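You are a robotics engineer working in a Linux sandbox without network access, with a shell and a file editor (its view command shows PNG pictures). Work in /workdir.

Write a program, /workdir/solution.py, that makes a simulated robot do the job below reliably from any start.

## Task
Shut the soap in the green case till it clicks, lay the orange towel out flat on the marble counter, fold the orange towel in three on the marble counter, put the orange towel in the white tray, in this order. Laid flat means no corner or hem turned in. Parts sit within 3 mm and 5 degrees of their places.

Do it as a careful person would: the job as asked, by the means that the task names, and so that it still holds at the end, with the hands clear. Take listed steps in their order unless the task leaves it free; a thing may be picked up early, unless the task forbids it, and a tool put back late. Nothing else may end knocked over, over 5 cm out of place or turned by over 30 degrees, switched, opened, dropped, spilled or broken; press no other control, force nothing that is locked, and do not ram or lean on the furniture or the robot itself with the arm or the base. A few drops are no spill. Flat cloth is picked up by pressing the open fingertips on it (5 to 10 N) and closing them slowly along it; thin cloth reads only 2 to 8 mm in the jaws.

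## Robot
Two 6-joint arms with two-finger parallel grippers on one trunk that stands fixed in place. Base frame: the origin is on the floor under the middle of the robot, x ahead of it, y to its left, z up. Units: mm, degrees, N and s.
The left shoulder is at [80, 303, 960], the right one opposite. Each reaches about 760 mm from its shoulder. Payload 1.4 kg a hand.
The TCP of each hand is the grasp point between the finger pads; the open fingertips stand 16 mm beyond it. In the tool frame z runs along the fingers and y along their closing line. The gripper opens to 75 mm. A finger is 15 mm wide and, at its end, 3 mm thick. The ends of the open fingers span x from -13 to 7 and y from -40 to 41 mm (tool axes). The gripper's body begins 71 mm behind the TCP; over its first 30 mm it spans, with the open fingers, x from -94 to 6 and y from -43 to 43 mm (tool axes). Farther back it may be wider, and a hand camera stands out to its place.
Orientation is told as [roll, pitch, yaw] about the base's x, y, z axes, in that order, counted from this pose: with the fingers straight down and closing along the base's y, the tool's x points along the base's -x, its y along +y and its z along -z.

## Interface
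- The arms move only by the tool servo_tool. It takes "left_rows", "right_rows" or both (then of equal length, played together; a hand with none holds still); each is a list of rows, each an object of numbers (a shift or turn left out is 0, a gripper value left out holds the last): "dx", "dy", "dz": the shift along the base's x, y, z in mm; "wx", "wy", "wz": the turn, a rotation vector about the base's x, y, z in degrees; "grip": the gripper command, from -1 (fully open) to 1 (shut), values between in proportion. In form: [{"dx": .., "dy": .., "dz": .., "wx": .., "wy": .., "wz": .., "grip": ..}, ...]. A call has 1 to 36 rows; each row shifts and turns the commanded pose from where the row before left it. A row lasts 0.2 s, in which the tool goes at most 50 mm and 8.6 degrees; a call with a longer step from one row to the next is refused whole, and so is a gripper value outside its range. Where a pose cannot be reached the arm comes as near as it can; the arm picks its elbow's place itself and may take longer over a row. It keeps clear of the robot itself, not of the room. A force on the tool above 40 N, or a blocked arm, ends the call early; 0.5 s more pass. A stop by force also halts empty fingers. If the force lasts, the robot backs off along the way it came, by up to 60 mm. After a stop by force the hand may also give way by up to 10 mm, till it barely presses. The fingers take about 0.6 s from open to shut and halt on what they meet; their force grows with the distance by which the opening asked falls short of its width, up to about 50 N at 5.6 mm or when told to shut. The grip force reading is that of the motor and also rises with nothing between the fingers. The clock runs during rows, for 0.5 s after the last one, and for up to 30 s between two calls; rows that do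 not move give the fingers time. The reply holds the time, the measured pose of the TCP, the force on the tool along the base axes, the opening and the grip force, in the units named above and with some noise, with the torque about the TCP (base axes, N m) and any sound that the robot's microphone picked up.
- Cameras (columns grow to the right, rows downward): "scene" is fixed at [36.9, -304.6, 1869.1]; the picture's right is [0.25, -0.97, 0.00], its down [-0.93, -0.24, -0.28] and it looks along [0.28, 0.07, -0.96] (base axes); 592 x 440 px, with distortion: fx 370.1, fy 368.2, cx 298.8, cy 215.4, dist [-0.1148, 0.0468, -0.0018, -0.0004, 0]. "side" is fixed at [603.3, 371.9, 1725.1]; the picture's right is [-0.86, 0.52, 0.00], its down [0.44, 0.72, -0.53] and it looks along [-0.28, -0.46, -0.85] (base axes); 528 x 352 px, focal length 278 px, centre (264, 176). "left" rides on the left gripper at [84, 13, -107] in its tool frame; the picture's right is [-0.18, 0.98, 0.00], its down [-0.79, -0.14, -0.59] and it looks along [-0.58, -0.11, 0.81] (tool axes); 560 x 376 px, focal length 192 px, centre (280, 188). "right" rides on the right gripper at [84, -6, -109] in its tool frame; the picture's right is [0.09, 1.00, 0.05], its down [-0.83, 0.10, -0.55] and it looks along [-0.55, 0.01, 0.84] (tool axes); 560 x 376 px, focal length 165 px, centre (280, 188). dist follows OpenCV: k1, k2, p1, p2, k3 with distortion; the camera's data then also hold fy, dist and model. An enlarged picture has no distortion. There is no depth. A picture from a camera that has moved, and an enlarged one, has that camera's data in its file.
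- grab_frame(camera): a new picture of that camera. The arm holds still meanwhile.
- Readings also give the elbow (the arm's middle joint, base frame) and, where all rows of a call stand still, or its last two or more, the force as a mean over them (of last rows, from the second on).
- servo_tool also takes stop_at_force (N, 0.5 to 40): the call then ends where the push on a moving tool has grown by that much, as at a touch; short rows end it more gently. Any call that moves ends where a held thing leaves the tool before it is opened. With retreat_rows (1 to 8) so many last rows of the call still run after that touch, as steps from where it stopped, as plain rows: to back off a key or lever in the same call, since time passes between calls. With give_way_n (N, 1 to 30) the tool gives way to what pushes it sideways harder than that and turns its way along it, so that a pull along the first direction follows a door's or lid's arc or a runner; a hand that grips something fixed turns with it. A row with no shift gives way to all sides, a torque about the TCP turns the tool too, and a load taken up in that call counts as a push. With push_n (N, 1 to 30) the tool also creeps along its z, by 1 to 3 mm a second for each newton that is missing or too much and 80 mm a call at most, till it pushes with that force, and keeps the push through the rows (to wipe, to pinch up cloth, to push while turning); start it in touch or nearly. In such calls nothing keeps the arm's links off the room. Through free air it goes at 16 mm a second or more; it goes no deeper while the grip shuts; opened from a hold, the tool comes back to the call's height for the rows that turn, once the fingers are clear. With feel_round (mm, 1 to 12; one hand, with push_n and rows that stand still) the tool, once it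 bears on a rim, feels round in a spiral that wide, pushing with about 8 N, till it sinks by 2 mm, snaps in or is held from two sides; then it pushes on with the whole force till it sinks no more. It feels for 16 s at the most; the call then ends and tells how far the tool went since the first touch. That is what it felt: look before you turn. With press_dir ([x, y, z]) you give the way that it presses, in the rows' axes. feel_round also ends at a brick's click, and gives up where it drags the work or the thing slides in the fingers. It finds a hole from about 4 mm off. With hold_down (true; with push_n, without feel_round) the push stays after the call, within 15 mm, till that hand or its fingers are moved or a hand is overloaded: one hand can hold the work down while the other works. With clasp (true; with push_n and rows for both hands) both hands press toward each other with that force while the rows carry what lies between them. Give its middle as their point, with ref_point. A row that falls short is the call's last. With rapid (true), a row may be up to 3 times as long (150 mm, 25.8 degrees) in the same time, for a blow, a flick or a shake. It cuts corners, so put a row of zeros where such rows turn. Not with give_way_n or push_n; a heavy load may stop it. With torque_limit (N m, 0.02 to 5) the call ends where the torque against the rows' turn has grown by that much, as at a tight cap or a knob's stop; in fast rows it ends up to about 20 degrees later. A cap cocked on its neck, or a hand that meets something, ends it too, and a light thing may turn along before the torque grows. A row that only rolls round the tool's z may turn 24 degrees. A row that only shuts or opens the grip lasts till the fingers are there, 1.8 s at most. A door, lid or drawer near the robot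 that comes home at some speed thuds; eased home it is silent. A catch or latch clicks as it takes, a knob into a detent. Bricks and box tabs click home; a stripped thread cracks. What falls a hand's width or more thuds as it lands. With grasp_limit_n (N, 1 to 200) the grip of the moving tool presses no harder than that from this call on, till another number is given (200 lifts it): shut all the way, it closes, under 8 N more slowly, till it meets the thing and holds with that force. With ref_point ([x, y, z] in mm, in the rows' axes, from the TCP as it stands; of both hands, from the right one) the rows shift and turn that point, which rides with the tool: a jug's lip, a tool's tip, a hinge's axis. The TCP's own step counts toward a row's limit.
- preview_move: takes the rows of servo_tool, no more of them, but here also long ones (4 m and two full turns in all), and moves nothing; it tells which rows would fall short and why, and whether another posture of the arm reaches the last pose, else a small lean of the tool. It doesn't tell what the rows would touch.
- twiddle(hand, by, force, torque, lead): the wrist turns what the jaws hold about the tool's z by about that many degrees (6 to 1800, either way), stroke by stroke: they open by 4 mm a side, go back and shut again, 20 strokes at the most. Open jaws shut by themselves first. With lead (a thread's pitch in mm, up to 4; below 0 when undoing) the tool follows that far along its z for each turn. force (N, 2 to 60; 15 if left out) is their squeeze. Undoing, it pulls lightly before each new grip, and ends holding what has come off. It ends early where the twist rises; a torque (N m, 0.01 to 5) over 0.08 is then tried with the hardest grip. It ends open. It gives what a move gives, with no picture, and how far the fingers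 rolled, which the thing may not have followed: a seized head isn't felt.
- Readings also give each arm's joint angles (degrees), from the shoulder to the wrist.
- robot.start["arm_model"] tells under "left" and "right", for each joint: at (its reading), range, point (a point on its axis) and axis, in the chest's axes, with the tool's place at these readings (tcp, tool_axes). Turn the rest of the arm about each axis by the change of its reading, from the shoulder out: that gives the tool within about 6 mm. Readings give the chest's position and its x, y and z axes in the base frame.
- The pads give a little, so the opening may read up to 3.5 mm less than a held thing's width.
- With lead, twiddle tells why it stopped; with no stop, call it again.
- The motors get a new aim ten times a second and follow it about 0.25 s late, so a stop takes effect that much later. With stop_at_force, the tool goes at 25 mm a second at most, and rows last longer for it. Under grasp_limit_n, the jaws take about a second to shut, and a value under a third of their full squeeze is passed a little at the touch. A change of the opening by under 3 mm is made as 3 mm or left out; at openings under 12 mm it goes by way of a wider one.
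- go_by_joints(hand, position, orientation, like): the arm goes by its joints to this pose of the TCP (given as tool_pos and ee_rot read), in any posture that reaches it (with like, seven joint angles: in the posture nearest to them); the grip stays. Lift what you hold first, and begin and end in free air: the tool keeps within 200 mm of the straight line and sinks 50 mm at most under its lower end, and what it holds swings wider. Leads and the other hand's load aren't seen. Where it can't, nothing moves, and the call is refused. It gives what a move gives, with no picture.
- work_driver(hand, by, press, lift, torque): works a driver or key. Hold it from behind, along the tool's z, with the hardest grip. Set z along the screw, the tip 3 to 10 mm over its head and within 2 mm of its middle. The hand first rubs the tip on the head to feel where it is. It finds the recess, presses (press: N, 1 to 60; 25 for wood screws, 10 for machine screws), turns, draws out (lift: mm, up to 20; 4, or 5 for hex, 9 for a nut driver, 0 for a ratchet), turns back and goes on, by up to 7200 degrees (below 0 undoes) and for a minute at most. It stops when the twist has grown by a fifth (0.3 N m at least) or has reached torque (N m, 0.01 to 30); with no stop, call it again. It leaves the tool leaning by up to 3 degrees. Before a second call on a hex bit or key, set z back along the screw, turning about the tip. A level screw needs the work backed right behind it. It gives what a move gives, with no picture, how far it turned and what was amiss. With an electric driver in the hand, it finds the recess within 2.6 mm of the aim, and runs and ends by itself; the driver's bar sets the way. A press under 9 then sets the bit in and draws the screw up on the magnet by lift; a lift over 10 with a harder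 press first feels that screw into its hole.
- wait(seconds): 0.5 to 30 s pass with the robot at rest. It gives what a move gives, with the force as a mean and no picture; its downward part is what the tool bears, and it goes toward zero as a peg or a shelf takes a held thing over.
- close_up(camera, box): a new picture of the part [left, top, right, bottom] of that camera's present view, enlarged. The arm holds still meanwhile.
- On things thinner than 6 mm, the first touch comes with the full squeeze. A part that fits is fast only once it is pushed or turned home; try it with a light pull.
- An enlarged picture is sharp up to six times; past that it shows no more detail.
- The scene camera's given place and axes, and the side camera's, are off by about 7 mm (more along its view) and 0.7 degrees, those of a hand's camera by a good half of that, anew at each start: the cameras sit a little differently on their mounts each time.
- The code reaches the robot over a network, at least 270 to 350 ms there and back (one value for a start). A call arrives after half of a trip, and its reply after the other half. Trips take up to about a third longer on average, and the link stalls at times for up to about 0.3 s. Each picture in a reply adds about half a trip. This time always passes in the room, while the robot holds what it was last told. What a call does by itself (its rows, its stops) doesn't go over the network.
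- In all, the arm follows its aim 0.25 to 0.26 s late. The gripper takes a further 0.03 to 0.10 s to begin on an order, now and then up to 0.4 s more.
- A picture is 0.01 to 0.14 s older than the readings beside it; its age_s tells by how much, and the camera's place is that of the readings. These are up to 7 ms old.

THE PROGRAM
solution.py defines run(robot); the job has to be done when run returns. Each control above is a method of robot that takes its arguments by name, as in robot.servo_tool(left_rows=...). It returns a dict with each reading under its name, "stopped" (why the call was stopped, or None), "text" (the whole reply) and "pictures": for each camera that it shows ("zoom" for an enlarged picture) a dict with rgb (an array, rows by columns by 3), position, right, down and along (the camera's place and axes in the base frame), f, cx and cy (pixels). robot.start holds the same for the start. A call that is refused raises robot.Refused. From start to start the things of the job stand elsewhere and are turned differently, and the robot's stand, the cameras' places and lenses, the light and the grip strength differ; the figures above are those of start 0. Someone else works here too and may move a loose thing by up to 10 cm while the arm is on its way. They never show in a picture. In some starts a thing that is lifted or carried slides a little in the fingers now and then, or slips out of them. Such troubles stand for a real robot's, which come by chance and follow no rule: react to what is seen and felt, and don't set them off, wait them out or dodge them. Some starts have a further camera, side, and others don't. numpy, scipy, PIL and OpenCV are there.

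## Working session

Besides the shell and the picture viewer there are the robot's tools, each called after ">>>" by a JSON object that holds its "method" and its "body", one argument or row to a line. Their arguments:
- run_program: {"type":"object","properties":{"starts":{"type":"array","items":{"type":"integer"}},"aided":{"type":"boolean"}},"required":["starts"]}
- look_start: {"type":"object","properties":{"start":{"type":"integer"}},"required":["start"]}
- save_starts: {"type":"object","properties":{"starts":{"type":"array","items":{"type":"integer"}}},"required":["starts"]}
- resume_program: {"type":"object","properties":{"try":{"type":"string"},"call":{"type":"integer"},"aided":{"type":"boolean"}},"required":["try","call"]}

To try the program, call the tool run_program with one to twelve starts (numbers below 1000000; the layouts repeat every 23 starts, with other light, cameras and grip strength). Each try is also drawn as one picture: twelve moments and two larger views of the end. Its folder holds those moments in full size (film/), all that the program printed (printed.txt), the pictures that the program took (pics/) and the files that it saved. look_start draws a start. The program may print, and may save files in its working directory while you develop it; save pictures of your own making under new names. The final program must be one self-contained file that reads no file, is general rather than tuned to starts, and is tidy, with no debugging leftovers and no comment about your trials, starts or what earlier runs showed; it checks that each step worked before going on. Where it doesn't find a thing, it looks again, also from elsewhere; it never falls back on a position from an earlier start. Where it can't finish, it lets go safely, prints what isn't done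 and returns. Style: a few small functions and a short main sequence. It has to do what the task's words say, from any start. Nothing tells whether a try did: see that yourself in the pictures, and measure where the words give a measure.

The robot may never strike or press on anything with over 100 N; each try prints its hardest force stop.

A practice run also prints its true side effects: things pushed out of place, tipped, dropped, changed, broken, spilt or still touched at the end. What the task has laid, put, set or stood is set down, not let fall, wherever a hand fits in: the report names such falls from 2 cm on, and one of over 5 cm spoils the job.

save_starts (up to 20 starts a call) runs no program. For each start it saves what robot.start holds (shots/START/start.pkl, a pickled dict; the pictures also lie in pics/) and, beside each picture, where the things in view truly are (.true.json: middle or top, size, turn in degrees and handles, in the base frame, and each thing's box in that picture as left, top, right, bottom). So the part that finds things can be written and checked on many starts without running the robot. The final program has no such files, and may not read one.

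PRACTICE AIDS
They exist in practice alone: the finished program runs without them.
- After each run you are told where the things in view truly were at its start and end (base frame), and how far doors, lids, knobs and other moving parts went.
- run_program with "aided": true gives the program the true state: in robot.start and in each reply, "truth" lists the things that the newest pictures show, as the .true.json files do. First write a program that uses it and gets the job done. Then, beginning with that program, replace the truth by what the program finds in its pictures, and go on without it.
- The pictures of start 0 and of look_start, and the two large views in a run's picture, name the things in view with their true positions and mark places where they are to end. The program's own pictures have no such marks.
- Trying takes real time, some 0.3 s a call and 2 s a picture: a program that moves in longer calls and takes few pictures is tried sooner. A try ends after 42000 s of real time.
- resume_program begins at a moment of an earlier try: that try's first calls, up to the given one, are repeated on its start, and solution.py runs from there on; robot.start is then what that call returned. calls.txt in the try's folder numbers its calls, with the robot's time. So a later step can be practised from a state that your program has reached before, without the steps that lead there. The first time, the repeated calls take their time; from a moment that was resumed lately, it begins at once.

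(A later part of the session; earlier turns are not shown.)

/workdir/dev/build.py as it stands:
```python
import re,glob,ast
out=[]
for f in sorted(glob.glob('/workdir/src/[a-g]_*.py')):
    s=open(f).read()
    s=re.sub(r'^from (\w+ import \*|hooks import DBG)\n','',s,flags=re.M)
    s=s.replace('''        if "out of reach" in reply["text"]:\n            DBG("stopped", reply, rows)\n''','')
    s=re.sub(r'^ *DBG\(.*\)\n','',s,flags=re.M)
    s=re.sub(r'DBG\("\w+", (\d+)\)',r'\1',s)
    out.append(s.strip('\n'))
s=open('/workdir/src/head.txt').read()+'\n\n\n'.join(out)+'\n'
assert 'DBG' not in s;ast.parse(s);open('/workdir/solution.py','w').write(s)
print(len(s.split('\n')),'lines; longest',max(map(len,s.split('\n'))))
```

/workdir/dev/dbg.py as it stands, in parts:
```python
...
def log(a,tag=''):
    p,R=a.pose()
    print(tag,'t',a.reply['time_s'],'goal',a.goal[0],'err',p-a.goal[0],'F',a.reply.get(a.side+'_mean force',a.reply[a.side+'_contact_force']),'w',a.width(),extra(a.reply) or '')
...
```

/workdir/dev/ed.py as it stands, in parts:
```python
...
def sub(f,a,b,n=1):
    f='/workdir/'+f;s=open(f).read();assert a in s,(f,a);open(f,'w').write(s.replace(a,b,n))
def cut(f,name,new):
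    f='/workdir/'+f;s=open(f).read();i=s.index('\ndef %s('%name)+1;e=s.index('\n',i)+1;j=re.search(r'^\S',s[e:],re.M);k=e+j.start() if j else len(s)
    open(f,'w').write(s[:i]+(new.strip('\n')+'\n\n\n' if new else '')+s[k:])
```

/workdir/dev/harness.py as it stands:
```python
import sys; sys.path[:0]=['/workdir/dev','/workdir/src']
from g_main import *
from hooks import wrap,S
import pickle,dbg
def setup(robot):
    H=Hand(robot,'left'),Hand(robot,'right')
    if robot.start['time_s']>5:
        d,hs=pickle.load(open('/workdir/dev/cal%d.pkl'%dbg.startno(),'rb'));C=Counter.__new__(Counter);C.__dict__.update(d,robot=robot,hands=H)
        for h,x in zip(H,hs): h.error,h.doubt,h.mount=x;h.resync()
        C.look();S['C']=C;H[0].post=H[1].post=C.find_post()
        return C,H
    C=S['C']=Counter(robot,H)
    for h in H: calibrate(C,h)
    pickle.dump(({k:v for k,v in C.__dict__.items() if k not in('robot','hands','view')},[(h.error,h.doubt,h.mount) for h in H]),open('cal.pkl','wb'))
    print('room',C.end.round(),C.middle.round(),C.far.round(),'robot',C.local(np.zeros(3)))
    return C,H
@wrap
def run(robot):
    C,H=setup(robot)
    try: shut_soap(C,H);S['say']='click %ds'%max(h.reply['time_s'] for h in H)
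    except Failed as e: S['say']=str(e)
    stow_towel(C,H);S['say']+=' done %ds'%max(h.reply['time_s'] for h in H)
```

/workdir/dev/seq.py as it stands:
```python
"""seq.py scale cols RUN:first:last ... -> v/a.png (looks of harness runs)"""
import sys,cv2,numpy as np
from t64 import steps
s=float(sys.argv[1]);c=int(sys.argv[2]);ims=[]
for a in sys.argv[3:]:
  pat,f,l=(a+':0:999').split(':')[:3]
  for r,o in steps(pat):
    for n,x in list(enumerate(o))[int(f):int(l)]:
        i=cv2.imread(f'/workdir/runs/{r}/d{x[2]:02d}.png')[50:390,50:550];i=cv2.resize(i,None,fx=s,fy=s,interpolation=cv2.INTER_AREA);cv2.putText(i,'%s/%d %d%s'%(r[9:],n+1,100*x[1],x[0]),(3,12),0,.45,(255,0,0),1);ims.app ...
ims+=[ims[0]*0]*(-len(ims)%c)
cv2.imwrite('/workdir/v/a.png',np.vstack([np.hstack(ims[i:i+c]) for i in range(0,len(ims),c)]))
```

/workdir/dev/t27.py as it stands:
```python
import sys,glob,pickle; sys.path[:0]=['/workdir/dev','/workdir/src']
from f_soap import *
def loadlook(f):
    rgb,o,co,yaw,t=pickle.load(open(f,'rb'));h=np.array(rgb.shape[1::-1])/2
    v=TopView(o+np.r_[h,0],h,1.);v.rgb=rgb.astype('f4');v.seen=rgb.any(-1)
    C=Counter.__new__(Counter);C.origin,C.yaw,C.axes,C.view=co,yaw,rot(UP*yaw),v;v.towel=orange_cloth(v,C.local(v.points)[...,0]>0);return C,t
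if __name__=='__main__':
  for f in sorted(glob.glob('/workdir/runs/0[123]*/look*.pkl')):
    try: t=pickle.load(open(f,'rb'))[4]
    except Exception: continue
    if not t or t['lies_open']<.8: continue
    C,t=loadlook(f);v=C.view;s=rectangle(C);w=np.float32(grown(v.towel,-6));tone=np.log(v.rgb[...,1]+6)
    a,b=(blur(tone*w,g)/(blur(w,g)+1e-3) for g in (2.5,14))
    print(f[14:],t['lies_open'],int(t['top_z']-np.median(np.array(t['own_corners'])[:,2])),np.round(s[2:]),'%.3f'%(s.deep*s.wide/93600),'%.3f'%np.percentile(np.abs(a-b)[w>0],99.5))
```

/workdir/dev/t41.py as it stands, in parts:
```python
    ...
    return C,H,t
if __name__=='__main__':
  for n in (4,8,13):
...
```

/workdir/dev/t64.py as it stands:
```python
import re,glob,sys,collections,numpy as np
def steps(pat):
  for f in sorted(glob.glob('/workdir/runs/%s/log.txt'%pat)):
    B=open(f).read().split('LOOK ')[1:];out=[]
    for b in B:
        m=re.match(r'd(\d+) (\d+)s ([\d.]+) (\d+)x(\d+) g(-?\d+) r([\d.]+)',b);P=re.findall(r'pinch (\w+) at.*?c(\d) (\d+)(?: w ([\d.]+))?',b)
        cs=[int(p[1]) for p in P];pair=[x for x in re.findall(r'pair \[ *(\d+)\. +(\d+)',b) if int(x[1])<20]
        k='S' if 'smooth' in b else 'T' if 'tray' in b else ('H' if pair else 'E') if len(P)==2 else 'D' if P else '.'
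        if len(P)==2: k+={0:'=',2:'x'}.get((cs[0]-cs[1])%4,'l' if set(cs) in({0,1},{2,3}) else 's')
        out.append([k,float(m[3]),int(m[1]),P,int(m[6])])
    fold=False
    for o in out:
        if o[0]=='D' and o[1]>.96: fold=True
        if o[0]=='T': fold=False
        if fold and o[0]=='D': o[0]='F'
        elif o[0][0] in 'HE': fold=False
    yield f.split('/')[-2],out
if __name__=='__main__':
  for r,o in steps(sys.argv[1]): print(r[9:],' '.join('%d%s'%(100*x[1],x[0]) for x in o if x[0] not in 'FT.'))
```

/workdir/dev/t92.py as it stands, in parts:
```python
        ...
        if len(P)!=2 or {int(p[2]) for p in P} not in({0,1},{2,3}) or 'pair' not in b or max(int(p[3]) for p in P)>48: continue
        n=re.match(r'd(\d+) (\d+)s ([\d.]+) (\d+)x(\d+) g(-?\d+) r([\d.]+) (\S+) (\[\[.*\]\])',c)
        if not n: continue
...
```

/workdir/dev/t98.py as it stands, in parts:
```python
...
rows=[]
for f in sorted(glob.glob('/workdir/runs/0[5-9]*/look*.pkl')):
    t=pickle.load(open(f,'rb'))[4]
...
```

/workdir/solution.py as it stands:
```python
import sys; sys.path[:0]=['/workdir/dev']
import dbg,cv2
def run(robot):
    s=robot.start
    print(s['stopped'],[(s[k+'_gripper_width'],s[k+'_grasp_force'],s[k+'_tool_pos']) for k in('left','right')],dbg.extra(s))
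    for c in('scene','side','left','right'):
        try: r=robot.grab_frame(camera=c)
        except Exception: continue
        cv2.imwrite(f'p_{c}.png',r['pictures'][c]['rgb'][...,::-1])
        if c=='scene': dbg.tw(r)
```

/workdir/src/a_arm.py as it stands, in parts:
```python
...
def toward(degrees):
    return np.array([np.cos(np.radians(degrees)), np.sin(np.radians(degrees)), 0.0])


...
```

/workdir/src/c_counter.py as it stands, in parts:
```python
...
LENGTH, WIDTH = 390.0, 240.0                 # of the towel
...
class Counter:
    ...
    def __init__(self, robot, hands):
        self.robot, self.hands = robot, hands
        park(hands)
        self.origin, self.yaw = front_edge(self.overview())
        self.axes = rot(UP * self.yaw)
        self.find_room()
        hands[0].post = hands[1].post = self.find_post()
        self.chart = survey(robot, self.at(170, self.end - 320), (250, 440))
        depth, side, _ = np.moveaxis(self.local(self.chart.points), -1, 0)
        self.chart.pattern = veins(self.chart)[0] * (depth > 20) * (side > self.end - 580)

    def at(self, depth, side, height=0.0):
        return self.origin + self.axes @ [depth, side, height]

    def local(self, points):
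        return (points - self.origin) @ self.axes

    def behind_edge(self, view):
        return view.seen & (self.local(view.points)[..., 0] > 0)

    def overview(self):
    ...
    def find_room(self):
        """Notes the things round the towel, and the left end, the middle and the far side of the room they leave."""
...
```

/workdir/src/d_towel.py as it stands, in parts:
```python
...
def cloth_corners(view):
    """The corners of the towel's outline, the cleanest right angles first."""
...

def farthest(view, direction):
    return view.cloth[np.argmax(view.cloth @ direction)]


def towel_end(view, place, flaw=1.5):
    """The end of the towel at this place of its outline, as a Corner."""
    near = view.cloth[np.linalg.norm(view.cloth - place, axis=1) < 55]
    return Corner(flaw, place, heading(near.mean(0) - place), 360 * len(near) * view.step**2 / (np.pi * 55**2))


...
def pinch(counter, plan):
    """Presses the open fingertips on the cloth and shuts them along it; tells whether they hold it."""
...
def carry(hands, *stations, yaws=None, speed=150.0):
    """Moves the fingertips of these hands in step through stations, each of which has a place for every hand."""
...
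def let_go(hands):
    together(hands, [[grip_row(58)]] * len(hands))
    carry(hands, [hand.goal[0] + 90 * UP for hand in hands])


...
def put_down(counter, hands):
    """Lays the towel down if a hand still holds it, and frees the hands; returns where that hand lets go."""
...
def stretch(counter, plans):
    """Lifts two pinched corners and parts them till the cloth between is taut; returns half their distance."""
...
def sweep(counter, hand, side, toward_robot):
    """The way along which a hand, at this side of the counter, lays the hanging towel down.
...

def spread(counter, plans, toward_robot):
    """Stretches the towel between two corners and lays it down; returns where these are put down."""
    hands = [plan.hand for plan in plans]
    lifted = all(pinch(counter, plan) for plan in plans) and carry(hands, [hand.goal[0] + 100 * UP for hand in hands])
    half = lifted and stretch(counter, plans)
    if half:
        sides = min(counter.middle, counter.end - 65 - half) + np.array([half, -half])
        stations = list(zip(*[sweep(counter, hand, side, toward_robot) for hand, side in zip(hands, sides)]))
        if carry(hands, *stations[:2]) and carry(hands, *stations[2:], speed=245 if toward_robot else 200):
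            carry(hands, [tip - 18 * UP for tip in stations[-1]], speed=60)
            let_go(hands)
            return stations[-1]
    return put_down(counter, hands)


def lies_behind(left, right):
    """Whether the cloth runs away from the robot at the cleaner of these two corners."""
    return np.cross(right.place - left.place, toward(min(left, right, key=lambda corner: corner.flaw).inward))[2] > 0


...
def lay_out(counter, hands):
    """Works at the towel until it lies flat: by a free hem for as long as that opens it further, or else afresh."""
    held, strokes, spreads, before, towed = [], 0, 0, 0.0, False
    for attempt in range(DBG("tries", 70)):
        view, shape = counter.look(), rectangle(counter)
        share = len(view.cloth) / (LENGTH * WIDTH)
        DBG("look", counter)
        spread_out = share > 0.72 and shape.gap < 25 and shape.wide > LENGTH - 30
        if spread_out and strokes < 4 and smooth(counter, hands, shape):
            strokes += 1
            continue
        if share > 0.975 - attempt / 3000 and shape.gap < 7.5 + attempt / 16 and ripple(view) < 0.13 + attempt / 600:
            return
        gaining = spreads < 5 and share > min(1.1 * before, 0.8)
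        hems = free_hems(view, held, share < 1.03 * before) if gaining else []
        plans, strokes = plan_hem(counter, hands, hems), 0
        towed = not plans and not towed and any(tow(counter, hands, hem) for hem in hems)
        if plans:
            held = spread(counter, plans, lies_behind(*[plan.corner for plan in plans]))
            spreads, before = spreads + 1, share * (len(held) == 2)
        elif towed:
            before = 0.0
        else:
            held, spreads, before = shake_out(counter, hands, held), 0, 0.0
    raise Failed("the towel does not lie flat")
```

View /workdir/v/a.png

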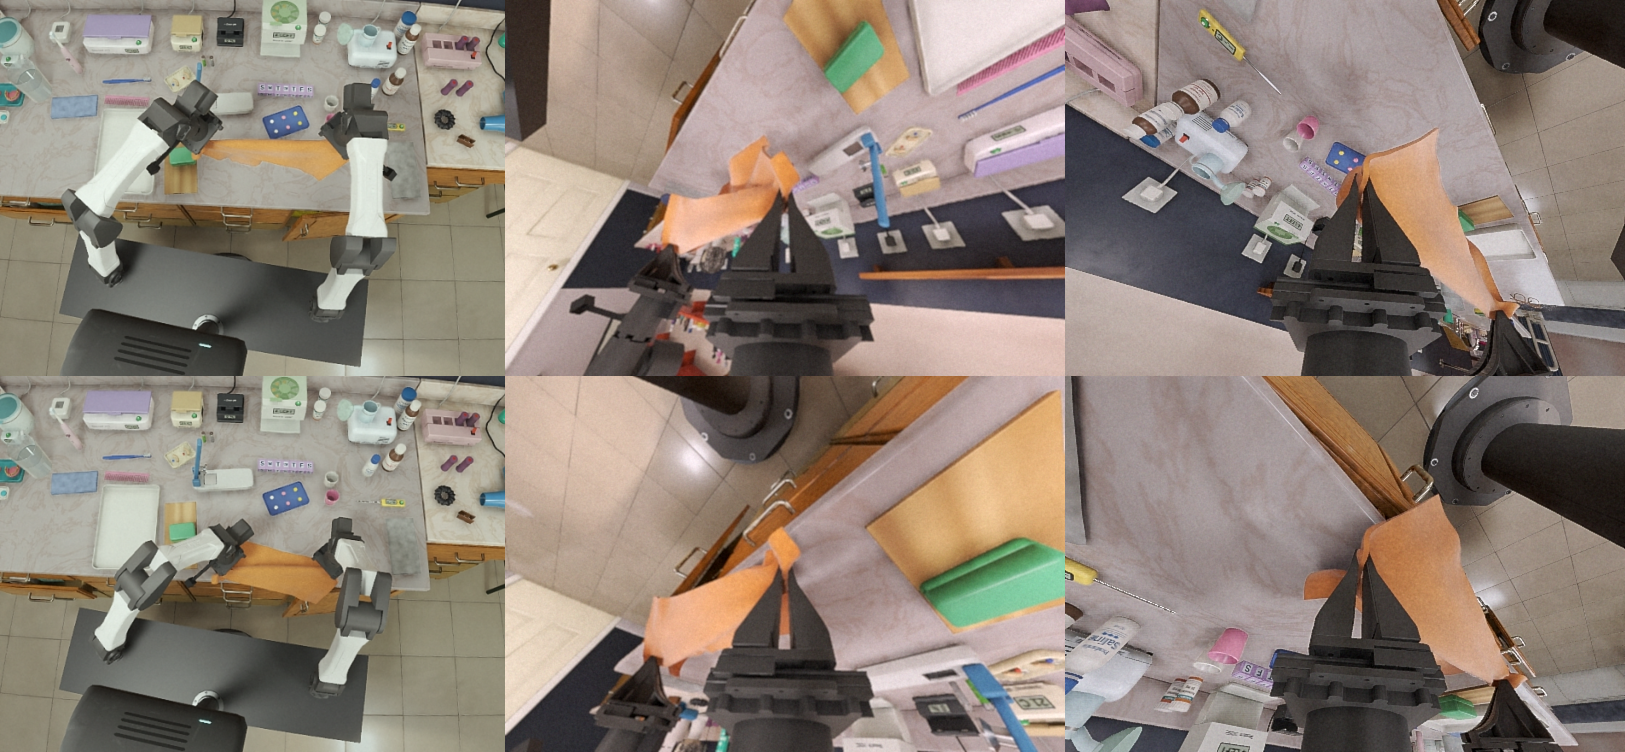

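>>> {"method": "resume_program", "body": {
  "try": "090_start146",
  "call": 202,
  "aided": true
}}

```text
start 146: the program ran to its end; ended at 381 s after 4 calls; force stops 0; side effects: wash towel on the floor; picture: runs/093_start146/film.png
truly, at the start (base frame, mm): green soap case middle [470.0, 203.0, 771.0], turned 16.0 degrees; small soap cake middle [368.0, 134.0, 773.0], turned -70.0 degrees; soap case lid middle [556.0, 167.0, 772.0], turned 14.0 degrees; orange towel middle [509.0, -360.0, 775.0], its own corners [[462.0, -275.0, 759.0], [588.0, -353.0, 759.0], [668.0, -367.0, 764.0], [392.0, -440.0, 760.0]], 33% lying open; marble counter top [472.0, 219.0, 756.0], turned -83.0 degrees; white tray top [465.0, 385.0, 760.0], turned 8.0 degrees; white tray middle [465.0, 385.0, 769.0], turned 8.0 degrees; soap board middle [467.0, 200.0, 759.0], turned 12.0 degrees; blue face flannel middle [599.0, 626.0, 762.0], its own corners [[579.0, 534.0, 759.0], [580.0, 536.0, 765.0], [547.0, 700.0, 765.0], [544.0, 699.0, 759.0]], 56% lying open; tablet counting tray middle [659.0, -135.0, 761.0], turned -60.0 degrees
truly, at the end (base frame, mm): green soap case middle [471.0, 191.0, 771.0], turned 16.0 degrees; soap case lid middle [471.0, 191.0, 784.0], turned 16.0 degrees; orange towel middle [260.0, -182.0, 6.0], its own corners [[190.0, -269.0, 20.0], [221.0, -337.0, -6.0], [397.0, -168.0, -6.0], [313.0, -55.0, 28.0]], 37% lying open; marble counter top [472.0, 219.0, 756.0], turned -83.0 degrees; white tray top [465.0, 385.0, 760.0], turned 8.0 degrees; soap board middle [467.0, 200.0, 759.0], turned 12.0 degrees; grey face flannel middle [555.0, -562.0, 762.0], its own corners [[662.0, -588.0, 759.0], [661.0, -587.0, 765.0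], [466.0, -620.0, 765.0], [466.0, -624.0, 759.0]], 55% lying open; medicine cup middle [680.0, -290.0, 776.0], turned 7.0 degrees; tablet counting tray middle [659.0, -135.0, 761.0], turned -60.0 degrees; top hearing drawer middle [529.0, 9.0, 574.0], slid to 0.0 (shut 0.0, open 380.0); crusher lever middle [673.0, 163.0, 900.0], turned to 80.0 degrees (shut 0.0, open 80.0); tablet crusher middle [689.0, 92.0, 789.0], turned 13.0 degrees; medicine cup middle [750.0, -282.0, 776.0], turned 7.0 degrees; white tray middle [465.0, 385.0, 769.0], turned 8.0 degrees; water thermometer middle [701.0, -468.0, 763.0], turned -83.0 degrees; water thermometer power button middle [710.0, -542.0, 773.0], slid to -0.0 (shut 0.0, open 3.0)
truly, parts that move: crusher lever turns from 0 (shut) to 80 (open) degrees: 80 at the start, 80 to 80 on the way, 80 at the end; saturday lid turns from 0 (shut) to 115 (open) degrees: -0 at the start, -0 to -0 on the way, -0 at the end; friday lid turns from 0 (shut) to 115 (open) degrees: -0 at the start, -0 to -0 on the way, -0 at the end; thursday lid turns from 0 (shut) to 115 (open) degrees: -0 at the start, -0 to -0 on the way, -0 at the end; top hearing drawer slides from 0 (shut) to 380 (open) mm: 0 at the start, 0 to 0 on the way, 0 at the end; water thermometer power button slides from 0 (shut) to 3 (open) mm: -0 at the start, -0 to -0 on the way, -0 at the end
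None [(57.6, 0.0, [345.2, 56.5, 862.5]), (57.8, 0.0, [394.8, -331.5, 864.3])] {}
   towel [[190, -269, 20], [221, -337, -6], [397, -168, -6], [313, -55, 27]] 0.37 35.0
```

```bash
cd /workdir/dev; cat > t102.py <<'E'
from t41 import *
import re
from multiprocessing import Pool
def one(f):
    run=f.split('/')[-2];B=open(f).read().split('\nLOOK ')[1:];out=[]
    fs=sorted(glob.glob(f[:-7]+'look*.pkl'),key=lambda f:int(re.findall(r'\d+',f)[-1]))
    for b,nx,lf in zip(B,B[1:],fs):
        P=re.findall(r'pinch (\w+) at \[\s*(\S+)\s+(\S+)\s*\].*? c(\d) (\d+) w',b)
        if [p[0] for p in P]!=['left','right'] or 'pair' not in b: continue
        C,t=loadlook(lf);v=C.view;v.cloth=v.points[v.towel];cs=cloth_corners(v);got=[]
        for p in P:
            tip=C.at(float(p[1]),float(p[2]));c=[c for c in cs if np.linalg.norm(c.place+33*toward(c.inward)-tip)<6];got.append(c[0] if c else towel_end(v,tip,9))
        if min(c.flaw for c in got)>8: continue
        true=max(int(p[4]) for p in P)<52 and {P[0][3],P[1][3]} in({'0','1'},{'2','3'})
        oc=re.search(r'(\[\[.*\]\])',nx.split('\n')[0]);oc=np.array(eval(oc[1])) if oc else np.zeros((4,3))
        out.append((run,lf[-6:-4],bool(lies_behind(*got)),max(c.flaw for c in got),float(b.split()[2]),float(nx.split()[2]),true,max(int(p[4]) for p in P),P[0][3]+P[1][3],oc[:,2].min()))
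    return out
if __name__=='__main__':
    R_=sum(Pool(2).map(one,sorted(glob.glob('/workdir/runs/0[789]*/log.txt'))),[]);pickle.dump(R_,open('/tmp/h.pkl','wb'))
    seen=set()
    for r in sorted(R_,key=lambda r:r[3]):
        if r[2] and (r[0][4:],round(r[3],1),r[4]) not in seen: seen.add((r[0][4:],round(r[3],1),r[4]));print(r[0].replace('_start',':'),'f%.1f %.2f>%.2f'%r[3:6],'T' if r[6] else 'FALSE',r[7],r[8],r[9],end=' ; ')
E
python t102.py
```

```text
076:127 f0.4 0.63>0.89 T 37 01 5 ; 085:132 f0.5 1.02>0.98 T 34 10 -31 ; 079:127 f0.5 0.81>0.84 T 38 10 5 ; 088:141 f0.5 0.84>1.04 T 40 23 7 ; 079:30 f0.5 0.69>0.94 FALSE 63 23 0 ; 079:127 f0.5 0.84>0.87 T 37 10 5 ; 088:141 f0.6 0.84>0.91 T 38 23 6 ; 085:133 f0.6 1.02>0.98 T 47 10 -28 ; 085:136 f0.6 0.94>1.03 T 44 32 -5 ; 088:141 f0.7 0.53>0.89 T 39 23 8 ; 088:138 f0.7 0.81>0.81 T 32 01 9 ; 085:132 f0.8 0.56>0.98 T 36 10 -3 ; 088:138 f0.8 1.04>1.05 T 30 01 9 ; 088:138 f0.8 0.81>1.04 T 30 01 9 ; 085:133 f0.9 0.69>0.71 T 51 32 -1 ; 085:133 f0.9 0.99>0.98 T 47 10 -15 ; 085:135 f1.1 0.54>0.51 T 45 10 1 ; 088:139 f1.1 0.52>0.65 T 38 23 -11 ; 085:132 f1.1 0.77>0.56 T 45 10 -79 ; 085:133 f1.2 0.44>0.99 T 49 10 -4 ; 085:137 f1.2 0.61>0.41 T 40 10 3 ; 088:133 f1.2 0.61>1.00 T 48 32 -6 ; 088:138 f1.2 0.52>0.55 T 30 10 8 ; 085:137 f1.3 0.41>0.47 FALSE 37 20 2 ; 079:127 f1.4 0.61>0.61 T 39 32 5 ; 085:134 f1.4 0.58>0.87 T 44 32 0 ; 088:139 f1.5 0.59>0.92 T 34 23 -10 ; 085:135 f1.5 0.42>0.43 FALSE 95 13 -45 ; 085:132 f1.7 0.82>0.77 T 51 10 -87 ; 085:137 f1.7 0.43>0.61 FALSE 42 20 2 ; 079:30 f1.7 0.57>0.60 FALSE 69 01 -12 ; 088:132 f1.7 0.44>0.56 FALSE 35 31 -11 ; 085:137 f1.8 0.86>0.90 T 37 10 -23 ; 085:135 f1.9 0.53>0.98 T 30 32 -8 ; 079:30 f2.2 0.41>0.57 FALSE 61 02 -1 ; 079:127 f2.4 0.40>0.41 T 37 23 5 ; 079:127 f3.0 0.40>0.50 FALSE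 39 02 5 ; 085:132 f3.2 0.63>0.82 T 35 10 -25 ; 079:127 f3.3 0.54>0.60 T 38 32 5 ; 088:138 f3.3 0.42>0.46 FALSE 26 13 8 ; 085:133 f3.4 0.61>0.96 T 43 10 -34 ; 085:137 f3.5 0.68>0.74 T 42 32 -19 ; 088:132 f3.5 0.56>0.51 T 40 32 -30 ; 085:133 f4.1 0.62>0.94 T 43 10 -5 ; 088:140 f4.2 0.45>0.95 T 46 32 -4 ; 085:137 f4.4 0.49>0.77 T 38 10 2 ; 085:136 f4.5 0.64>0.77 T 44 32 -5 ; 079:30 f9.0 0.59>0.53 FALSE 62 31 -32 ; 088:132 f9.0 0.46>0.63 T 36 10 -2 ; 
```

```bash
cd /workdir/dev; grep -h "LOOK\|room" ../runs/085_start132/log.txt | cut -c1-140; python - <<'E'
import glob,re,numpy as np
for f in sorted(glob.glob('/workdir/runs/0[3-9]*/log.txt')):
    B=open(f).read().split('\nLOOK ')[1:]
    for b,nx in zip(B,B[1:]):
        oc=re.search(r'(\[\[.*\]\])',nx.split('\n')[0])
        if oc:
            oc=np.array(eval(oc[1]))
            if oc[:,2].min()<-60: print(f[14:-8].replace('_start',':'),nx.split()[0],len(re.findall('pinch',b)),'sm' if 'smooth' in b else '',nx.split()[2],sorted(oc[:,2].tolist())[:2],end=' ; ')
E
python seq.py .5 7 085_start132:0:14
```

```text
room 93.0 -137.0 232.0 robot [-483.9   39.4 -765. ]
LOOK d2 46s 0.36 218x161 g33 r0.65 0.35 [[136, -332, -2], [233, -448, -3], [302, -483, 10], [17, -484, -1]]
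LOOK d3 108s 0.60 177x347 g29 r0.45 0.59 [[14, -135, -2], [205, -343, 4], [-31, -292, -2], [103, 67, 18]]
LOOK d4 175s 0.60 165x370 g34 r0.12 0.58 [[1, -73, -2], [183, -405, 8], [-15, -281, -1], [178, 49, 23]]
LOOK d5 218s 0.37 99x358 g15 r0.58 0.37 [[155, -322, -2], [53, -167, 16], [92, 60, -2], [52, -276, -2]]
LOOK d6 294s 0.63 170x377 g43 r0.09 0.62 [[167, -429, 11], [-22, -90, -2], [175, 43, 3], [3, -288, -2]]
LOOK d7 366s 0.82 206x372 g37 r0.07 0.82 [[-12, -328, 11], [-30, 46, -25], [206, 37, -2], [100, -267, -2]]
LOOK d8 423s 0.77 196x366 g36 r0.04 0.77 [[-16, -305, -87], [-26, 60, -31], [201, 40, -2], [89, -264, -3]]
LOOK d9 479s 0.56 144x363 g29 r0.20 0.59 [[12, -312, -2], [-18, 43, -79], [92, 36, -2], [57, -308, -2]]
LOOK d10 537s 0.45 147x303 g38 r0.65 0.43 [[142, -156, -2], [203, -55, -2], [112, 63, 3], [43, -265, -1]]
LOOK d11 583s 0.35 116x286 g34 r0.54 0.34 [[75, -99, 12], [162, -280, -1], [77, -198, -2], [110, 65, 13]]
LOOK d12 651s 0.51 157x337 g21 r0.33 0.5 [[60, -80, 1], [202, -279, -2], [-5, -264, -2], [186, 48, 4]]
LOOK d13 692s 0.44 166x269 g55 r0.61 0.43 [[80, -215, -2], [96, -165, 2], [91, 60, 27], [68, -211, -2]]
LOOK d14 769s 0.44 131x330 g32 r0.41 0.43 [[153, -288, 3], [87, -31, -2], [177, 43, 5], [71, -302, 0]]
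LOOK d15 816s 0.63 184x341 g40 r0.13 0.62 [[-37, -282, -15], [101, 72, -2], [23, -82, -2], [112, -328, 4]]
LOOK d16 883s 0.56 163x378 g46 r0.43 0.54 [[15, -292, -2], [154, 50, 12], [114, -49, -2], [219, -369, 31]]
LOOK d17 949s 0.98 237x382 g24 r0.11 0.94 [[-23, -323, -3], [-18, 50, 0], [161, 29, -2], [209, -328, 13]]
LOOK d18 976s 1.01 241x388 g17 r0.06 0.97 [[-24, -323, -3], [0, 69, -2], [197, 34, -2], [209, -328, 13]]
LOOK d19 1003s 1.02 241x393 g16 r0.05 0.98 [[-4, -334, 2], [-6, 61, -2], [198, 36, -2], [232, -328, 13]]
LOOK d20 1070s 0.98 234x389 g6 r0.05 0.96 [[-27, -336, -31], [-22, 46, -3], [217, 40, -2], [196, -350, 12]]
LOOK d21 1097s 1.04 243x397 g3 r0.04 0.99 [[-10, -356, -2], [-25, 35, -4], [217, 40, -2], [232, -346, 12]]
LOOK d22 1126s 1.03 246x391 g4 r0.05 0.98 [[-4, -352, -2], [-18, 26, 0], [224, 41, -2], [238, -347, 12]]
LOOK d23 1158s 0.78 245x295 g28 r0.46 0.74 [[-4, -353, -2], [-28, -190, 11], [124, -17, -2], [238, -346, 12]]
LOOK d24 1192s 0.69 242x266 g4 r0.32 0.67 [[37, -368, -2], [42, -218, 7], [268, -208, 22], [277, -340, 12]]
LOOK d25 1221s 0.46 230x191 g41 r0.31 0.44 [[2, -147, 27], [41, -225, 5], [268, -208, 22], [153, -325, 12]]
LOOK d26 1252s 0.38 256x135 g13 r0.13 0.36 [[55, -77, 15], [47, -208, 19], [275, -196, 10], [289, -122, 6]]
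LOOK d27 1297s 0.36 254x131 g13 r0.19 0.35 [[17, 82, 11], [15, -45, 13], [251, -18, 6], [241, 69, 33]]
LOOK d28 1342s 0.36 243x137 g9 r0.31 0.34 [[66, 401, 13], [47, 286, 13], [287, 277, 8], [291, 370, 14]]
052:27 d14 1  0.69 [-64, 2] ; 085:132 d8 2  0.77 [-87, -31] ; 085:132 d9 2  0.56 [-79, -2] ; 088:132 d45 2  0.80 [-80, -13] ; 
```

View /workdir/v/a.png

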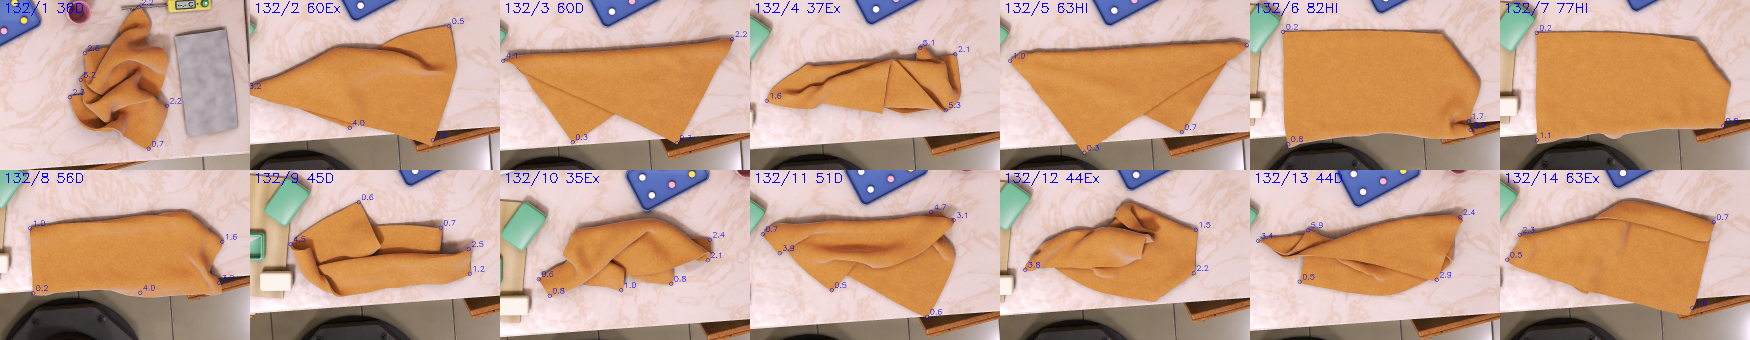

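```bash
cd /workdir/dev; python - <<'E'
import glob,re,numpy as np
o=set()
for f in sorted(glob.glob('/workdir/runs/0[5-9]*/log.txt')):
    B=open(f).read().split('\nLOOK ')[1:]
    for b,nx in zip(B,B[1:]):
        P=re.findall(r'pinch (\w+) at \[\s*(\S+)\s+(\S+)\s*\].*? c(\d) (\d+) w',b);S=np.array(re.findall(r'\| (\d+) (-?\d+)\n',b),float)
        if [p[0] for p in P]!=['left','right'] or not len(S) or 'pair' not in b: continue
        d=S[-1,0]-(S[-1,1]-S[:,1].min()-5);k='H' if {P[0][3],P[1][3]} in({'0','1'},{'2','3'}) else 'X'
        o.add((int(d),k,max(int(p[4]) for p in P),int(100*float(b.split()[2])),int(100*float(nx.split()[2]))))
print(*['%d%s%d:%d>%d'%x for x in sorted(o)])
E
```

```text
297H37:40>41 301H38:89>90 304H41:41>34 305H47:42>51 306H35:47>75 306H35:75>78 308H57:55>81 314H28:48>59 314H36:46>63 317H33:85>87 317X35:44>56 318H39:61>61 318H40:79>88 319H44:45>45 320H30:52>55 321H41:40>73 321H44:64>77 322H31:90>98 322H38:54>60 323H31:55>80 323H33:82>84 323H64:46>60 324H42:68>74 324X22:54>66 325H33:59>79 325H38:43>68 325H38:49>77 325X95:42>43 326H27:78>89 326H30:48>86 327H46:45>95 327H51:69>71 329H37:63>89 329H38:84>85 329H41:60>88 330H36:56>98 330H38:81>84 331H31:37>45 331H53:48>59 332H33:45>90 333H27:93>100 333H30:53>98 333H34:92>95 333H38:52>65 333H47:99>98 333H48:51>60 333H66:53>73 334H33:98>87 334H35:85>85 334H41:95>101 335H40:91>100 336H45:67>70 338H39:62>93 338H39:88>52 338H53:64>93 338H61:81>105 339H35:60>67 339H37:86>90 339H38:56>100 339H43:73>93 339H44:57>87 339H48:61>100 340H34:59>92 341H39:37>56 341H40:43>72 341H40:56>51 341H40:85>101 341H45:77>56 341X26:42>46 342H33:55>86 342H38:48>102 342H38:61>79 342H40:61>41 342H43:62>94 343H31:51>99 343H43:61>96 344H39:50>99 344H39:53>89 345H35:63>82 345H69:56>60 346H26:89>84 346H30:81>104 346X35:52>46 346X67:48>59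 347H49:44>99 347H51:66>66 347H53:94>100 348H30:104>105 348H33:66>97 348H48:62>98 349H32:79>91 349H41:89>101 349H42:63>98 350H32:86>87 351H27:95>98 351H38:93>99 352H35:95>89 352H47:102>98 352X58:72>104 353H32:63>80 353H34:89>91 353H63:69>94 354H33:87>86 354H37:84>87 354X33:35>51 355H32:87>90 355H33:88>87 355H33:88>91 355X48:35>66 355X80:64>72 356H28:90>84 356H40:84>104 356H45:54>51 357X43:51>56 358H32:91>88 358H44:94>103 359H32:86>89 359H33:88>87 360H31:83>94 360H32:91>86 360H32:91>87 360H34:102>98 362H80:56>60 364H41:48>84 364H45:85>95 365X39:40>50 366H34:73>94 366H65:40>45 367H38:84>91 367X84:57>63 371H60:67>68 372X61:41>56 377X43:40>64 378X62:59>53 381X42:43>61 382X41:43>67 383X42:36>73 388H130:49>41 388X93:46>69 390X72:64>63 395H53:41>48 405X41:46>45 407X37:41>47 407X37:47>63 423X42:47>57 427X48:38>62 430X41:62>59 432X33:48>64 436X49:44>61 437X37:57>62 442X46:50>62 445H36:59>59
```

```bash
cd /workdir/dev; cat > /tmp/e.py <<'E'
from ed import *
cut('src/d_towel.py','spread','''def spread(counter, plans, toward_robot):
    """Stretches the towel between two corners and lays it down; returns where these are put down.

    Corners too far apart for a hem are laid away from the robot, lest a flap drag the towel off the counter."""
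    hands = [plan.hand for plan in plans]
    lifted = all(pinch(counter, plan) for plan in plans) and carry(hands, [hand.goal[0] + 100 * UP for hand in hands])
    half = lifted and stretch(counter, plans)
    if half:
        if toward_robot and 2 * half > np.interp(openness(counter.view), [0.4, 0.6, 0.8], [335, 368, 385]):
            toward_robot, yaws = False, [plan.yaw + plan.turn + turn for plan, turn in zip(plans, (-45, 45))]
            carry(hands, [counter.at(100, counter.middle + side, 280) for side in (half, -half)], yaws=yaws)
        sides = min(counter.middle, counter.end - 65 - half) + np.array([half, -half])
        stations = list(zip(*[sweep(counter, hand, side, toward_robot) for hand, side in zip(hands, sides)]))
        if carry(hands, *stations[:2]) and carry(hands, *stations[2:], speed=245 if toward_robot else 200):
            carry(hands, [tip - 18 * UP for tip in stations[-1]], speed=60)
            let_go(hands)
            return stations[-1]
    return put_down(counter, hands)
''')
sub('src/d_towel.py','''def farthest(view, direction):''','''def openness(view):
    return len(view.cloth) / (LENGTH * WIDTH)


def farthest(view, direction):''')
sub('src/d_towel.py','share = len(view.cloth) / (LENGTH * WIDTH)','share = openness(view)')
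sub('src/c_counter.py','''        self.axes = rot(UP * self.yaw)
        self.find_room()
''','''        self.axes, self.start = rot(UP * self.yaw), -np.inf
        self.find_room()
        self.start = self.local(self.view.cloth)[:, 1].min() - 160
''')
sub('src/c_counter.py','''        return view.seen & (self.local(view.points)[..., 0] > 0)
''','''        return view.seen & np.all(self.local(view.points)[..., :2] > [0, self.start], -1)
''')
E
PYTHONPATH=. python /tmp/e.py; cd ..; grep -n "def spread" -B3 -A22 src/d_towel.py | tail -8; grep -n "behind_edge" src/*.py | cut -c1-150; cat dev/ed.py
```

```text
253-            let_go(hands)
254-            return stations[-1]
255-    return put_down(counter, hands)
256-
257-
258-def lies_behind(left, right):
259-    """Whether the cloth runs away from the robot at the cleaner of these two corners."""
260-    return np.cross(right.place - left.place, toward(min(left, right, key=lambda corner: corner.flaw).inward))[2] > 0
src/c_counter.py:65:    def behind_edge(self, view):
src/c_counter.py:86:        towel = orange_cloth(rough, self.behind_edge(rough))
src/c_counter.py:88:            view.towel = orange_cloth(view, self.behind_edge(view))
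src/c_counter.py:97:        places, (bright, red, yellow) = self.local(view.points), shades(view.rgb, self.behind_edge(view))
src/e_fold.py:101:        bright, red, yellow = shades(view.rgb, counter.behind_edge(view))
src/f_soap.py:100:    over = counter.behind_edge(view)
import re
def sub(f,a,b,n=1):
    f='/workdir/'+f;s=open(f).read();assert a in s,(f,a);open(f,'w').write(s.replace(a,b,n))
def cut(f,name,new):
    f='/workdir/'+f;s=open(f).read();i=s.index('\ndef %s('%name)+1;e=s.index('\n',i)+1;j=re.search(r'^\S',s[e:],re.M);k=e+j.start() if j else len(s)
    open(f,'w').write(s[:i]+(new.strip('\n')+'\n\n\n' if new else '')+s[k:])
```

```bash
cd /workdir; python dev/build.py; cp dev/harness.py solution.py
```

```text
1729 lines; longest 120
```

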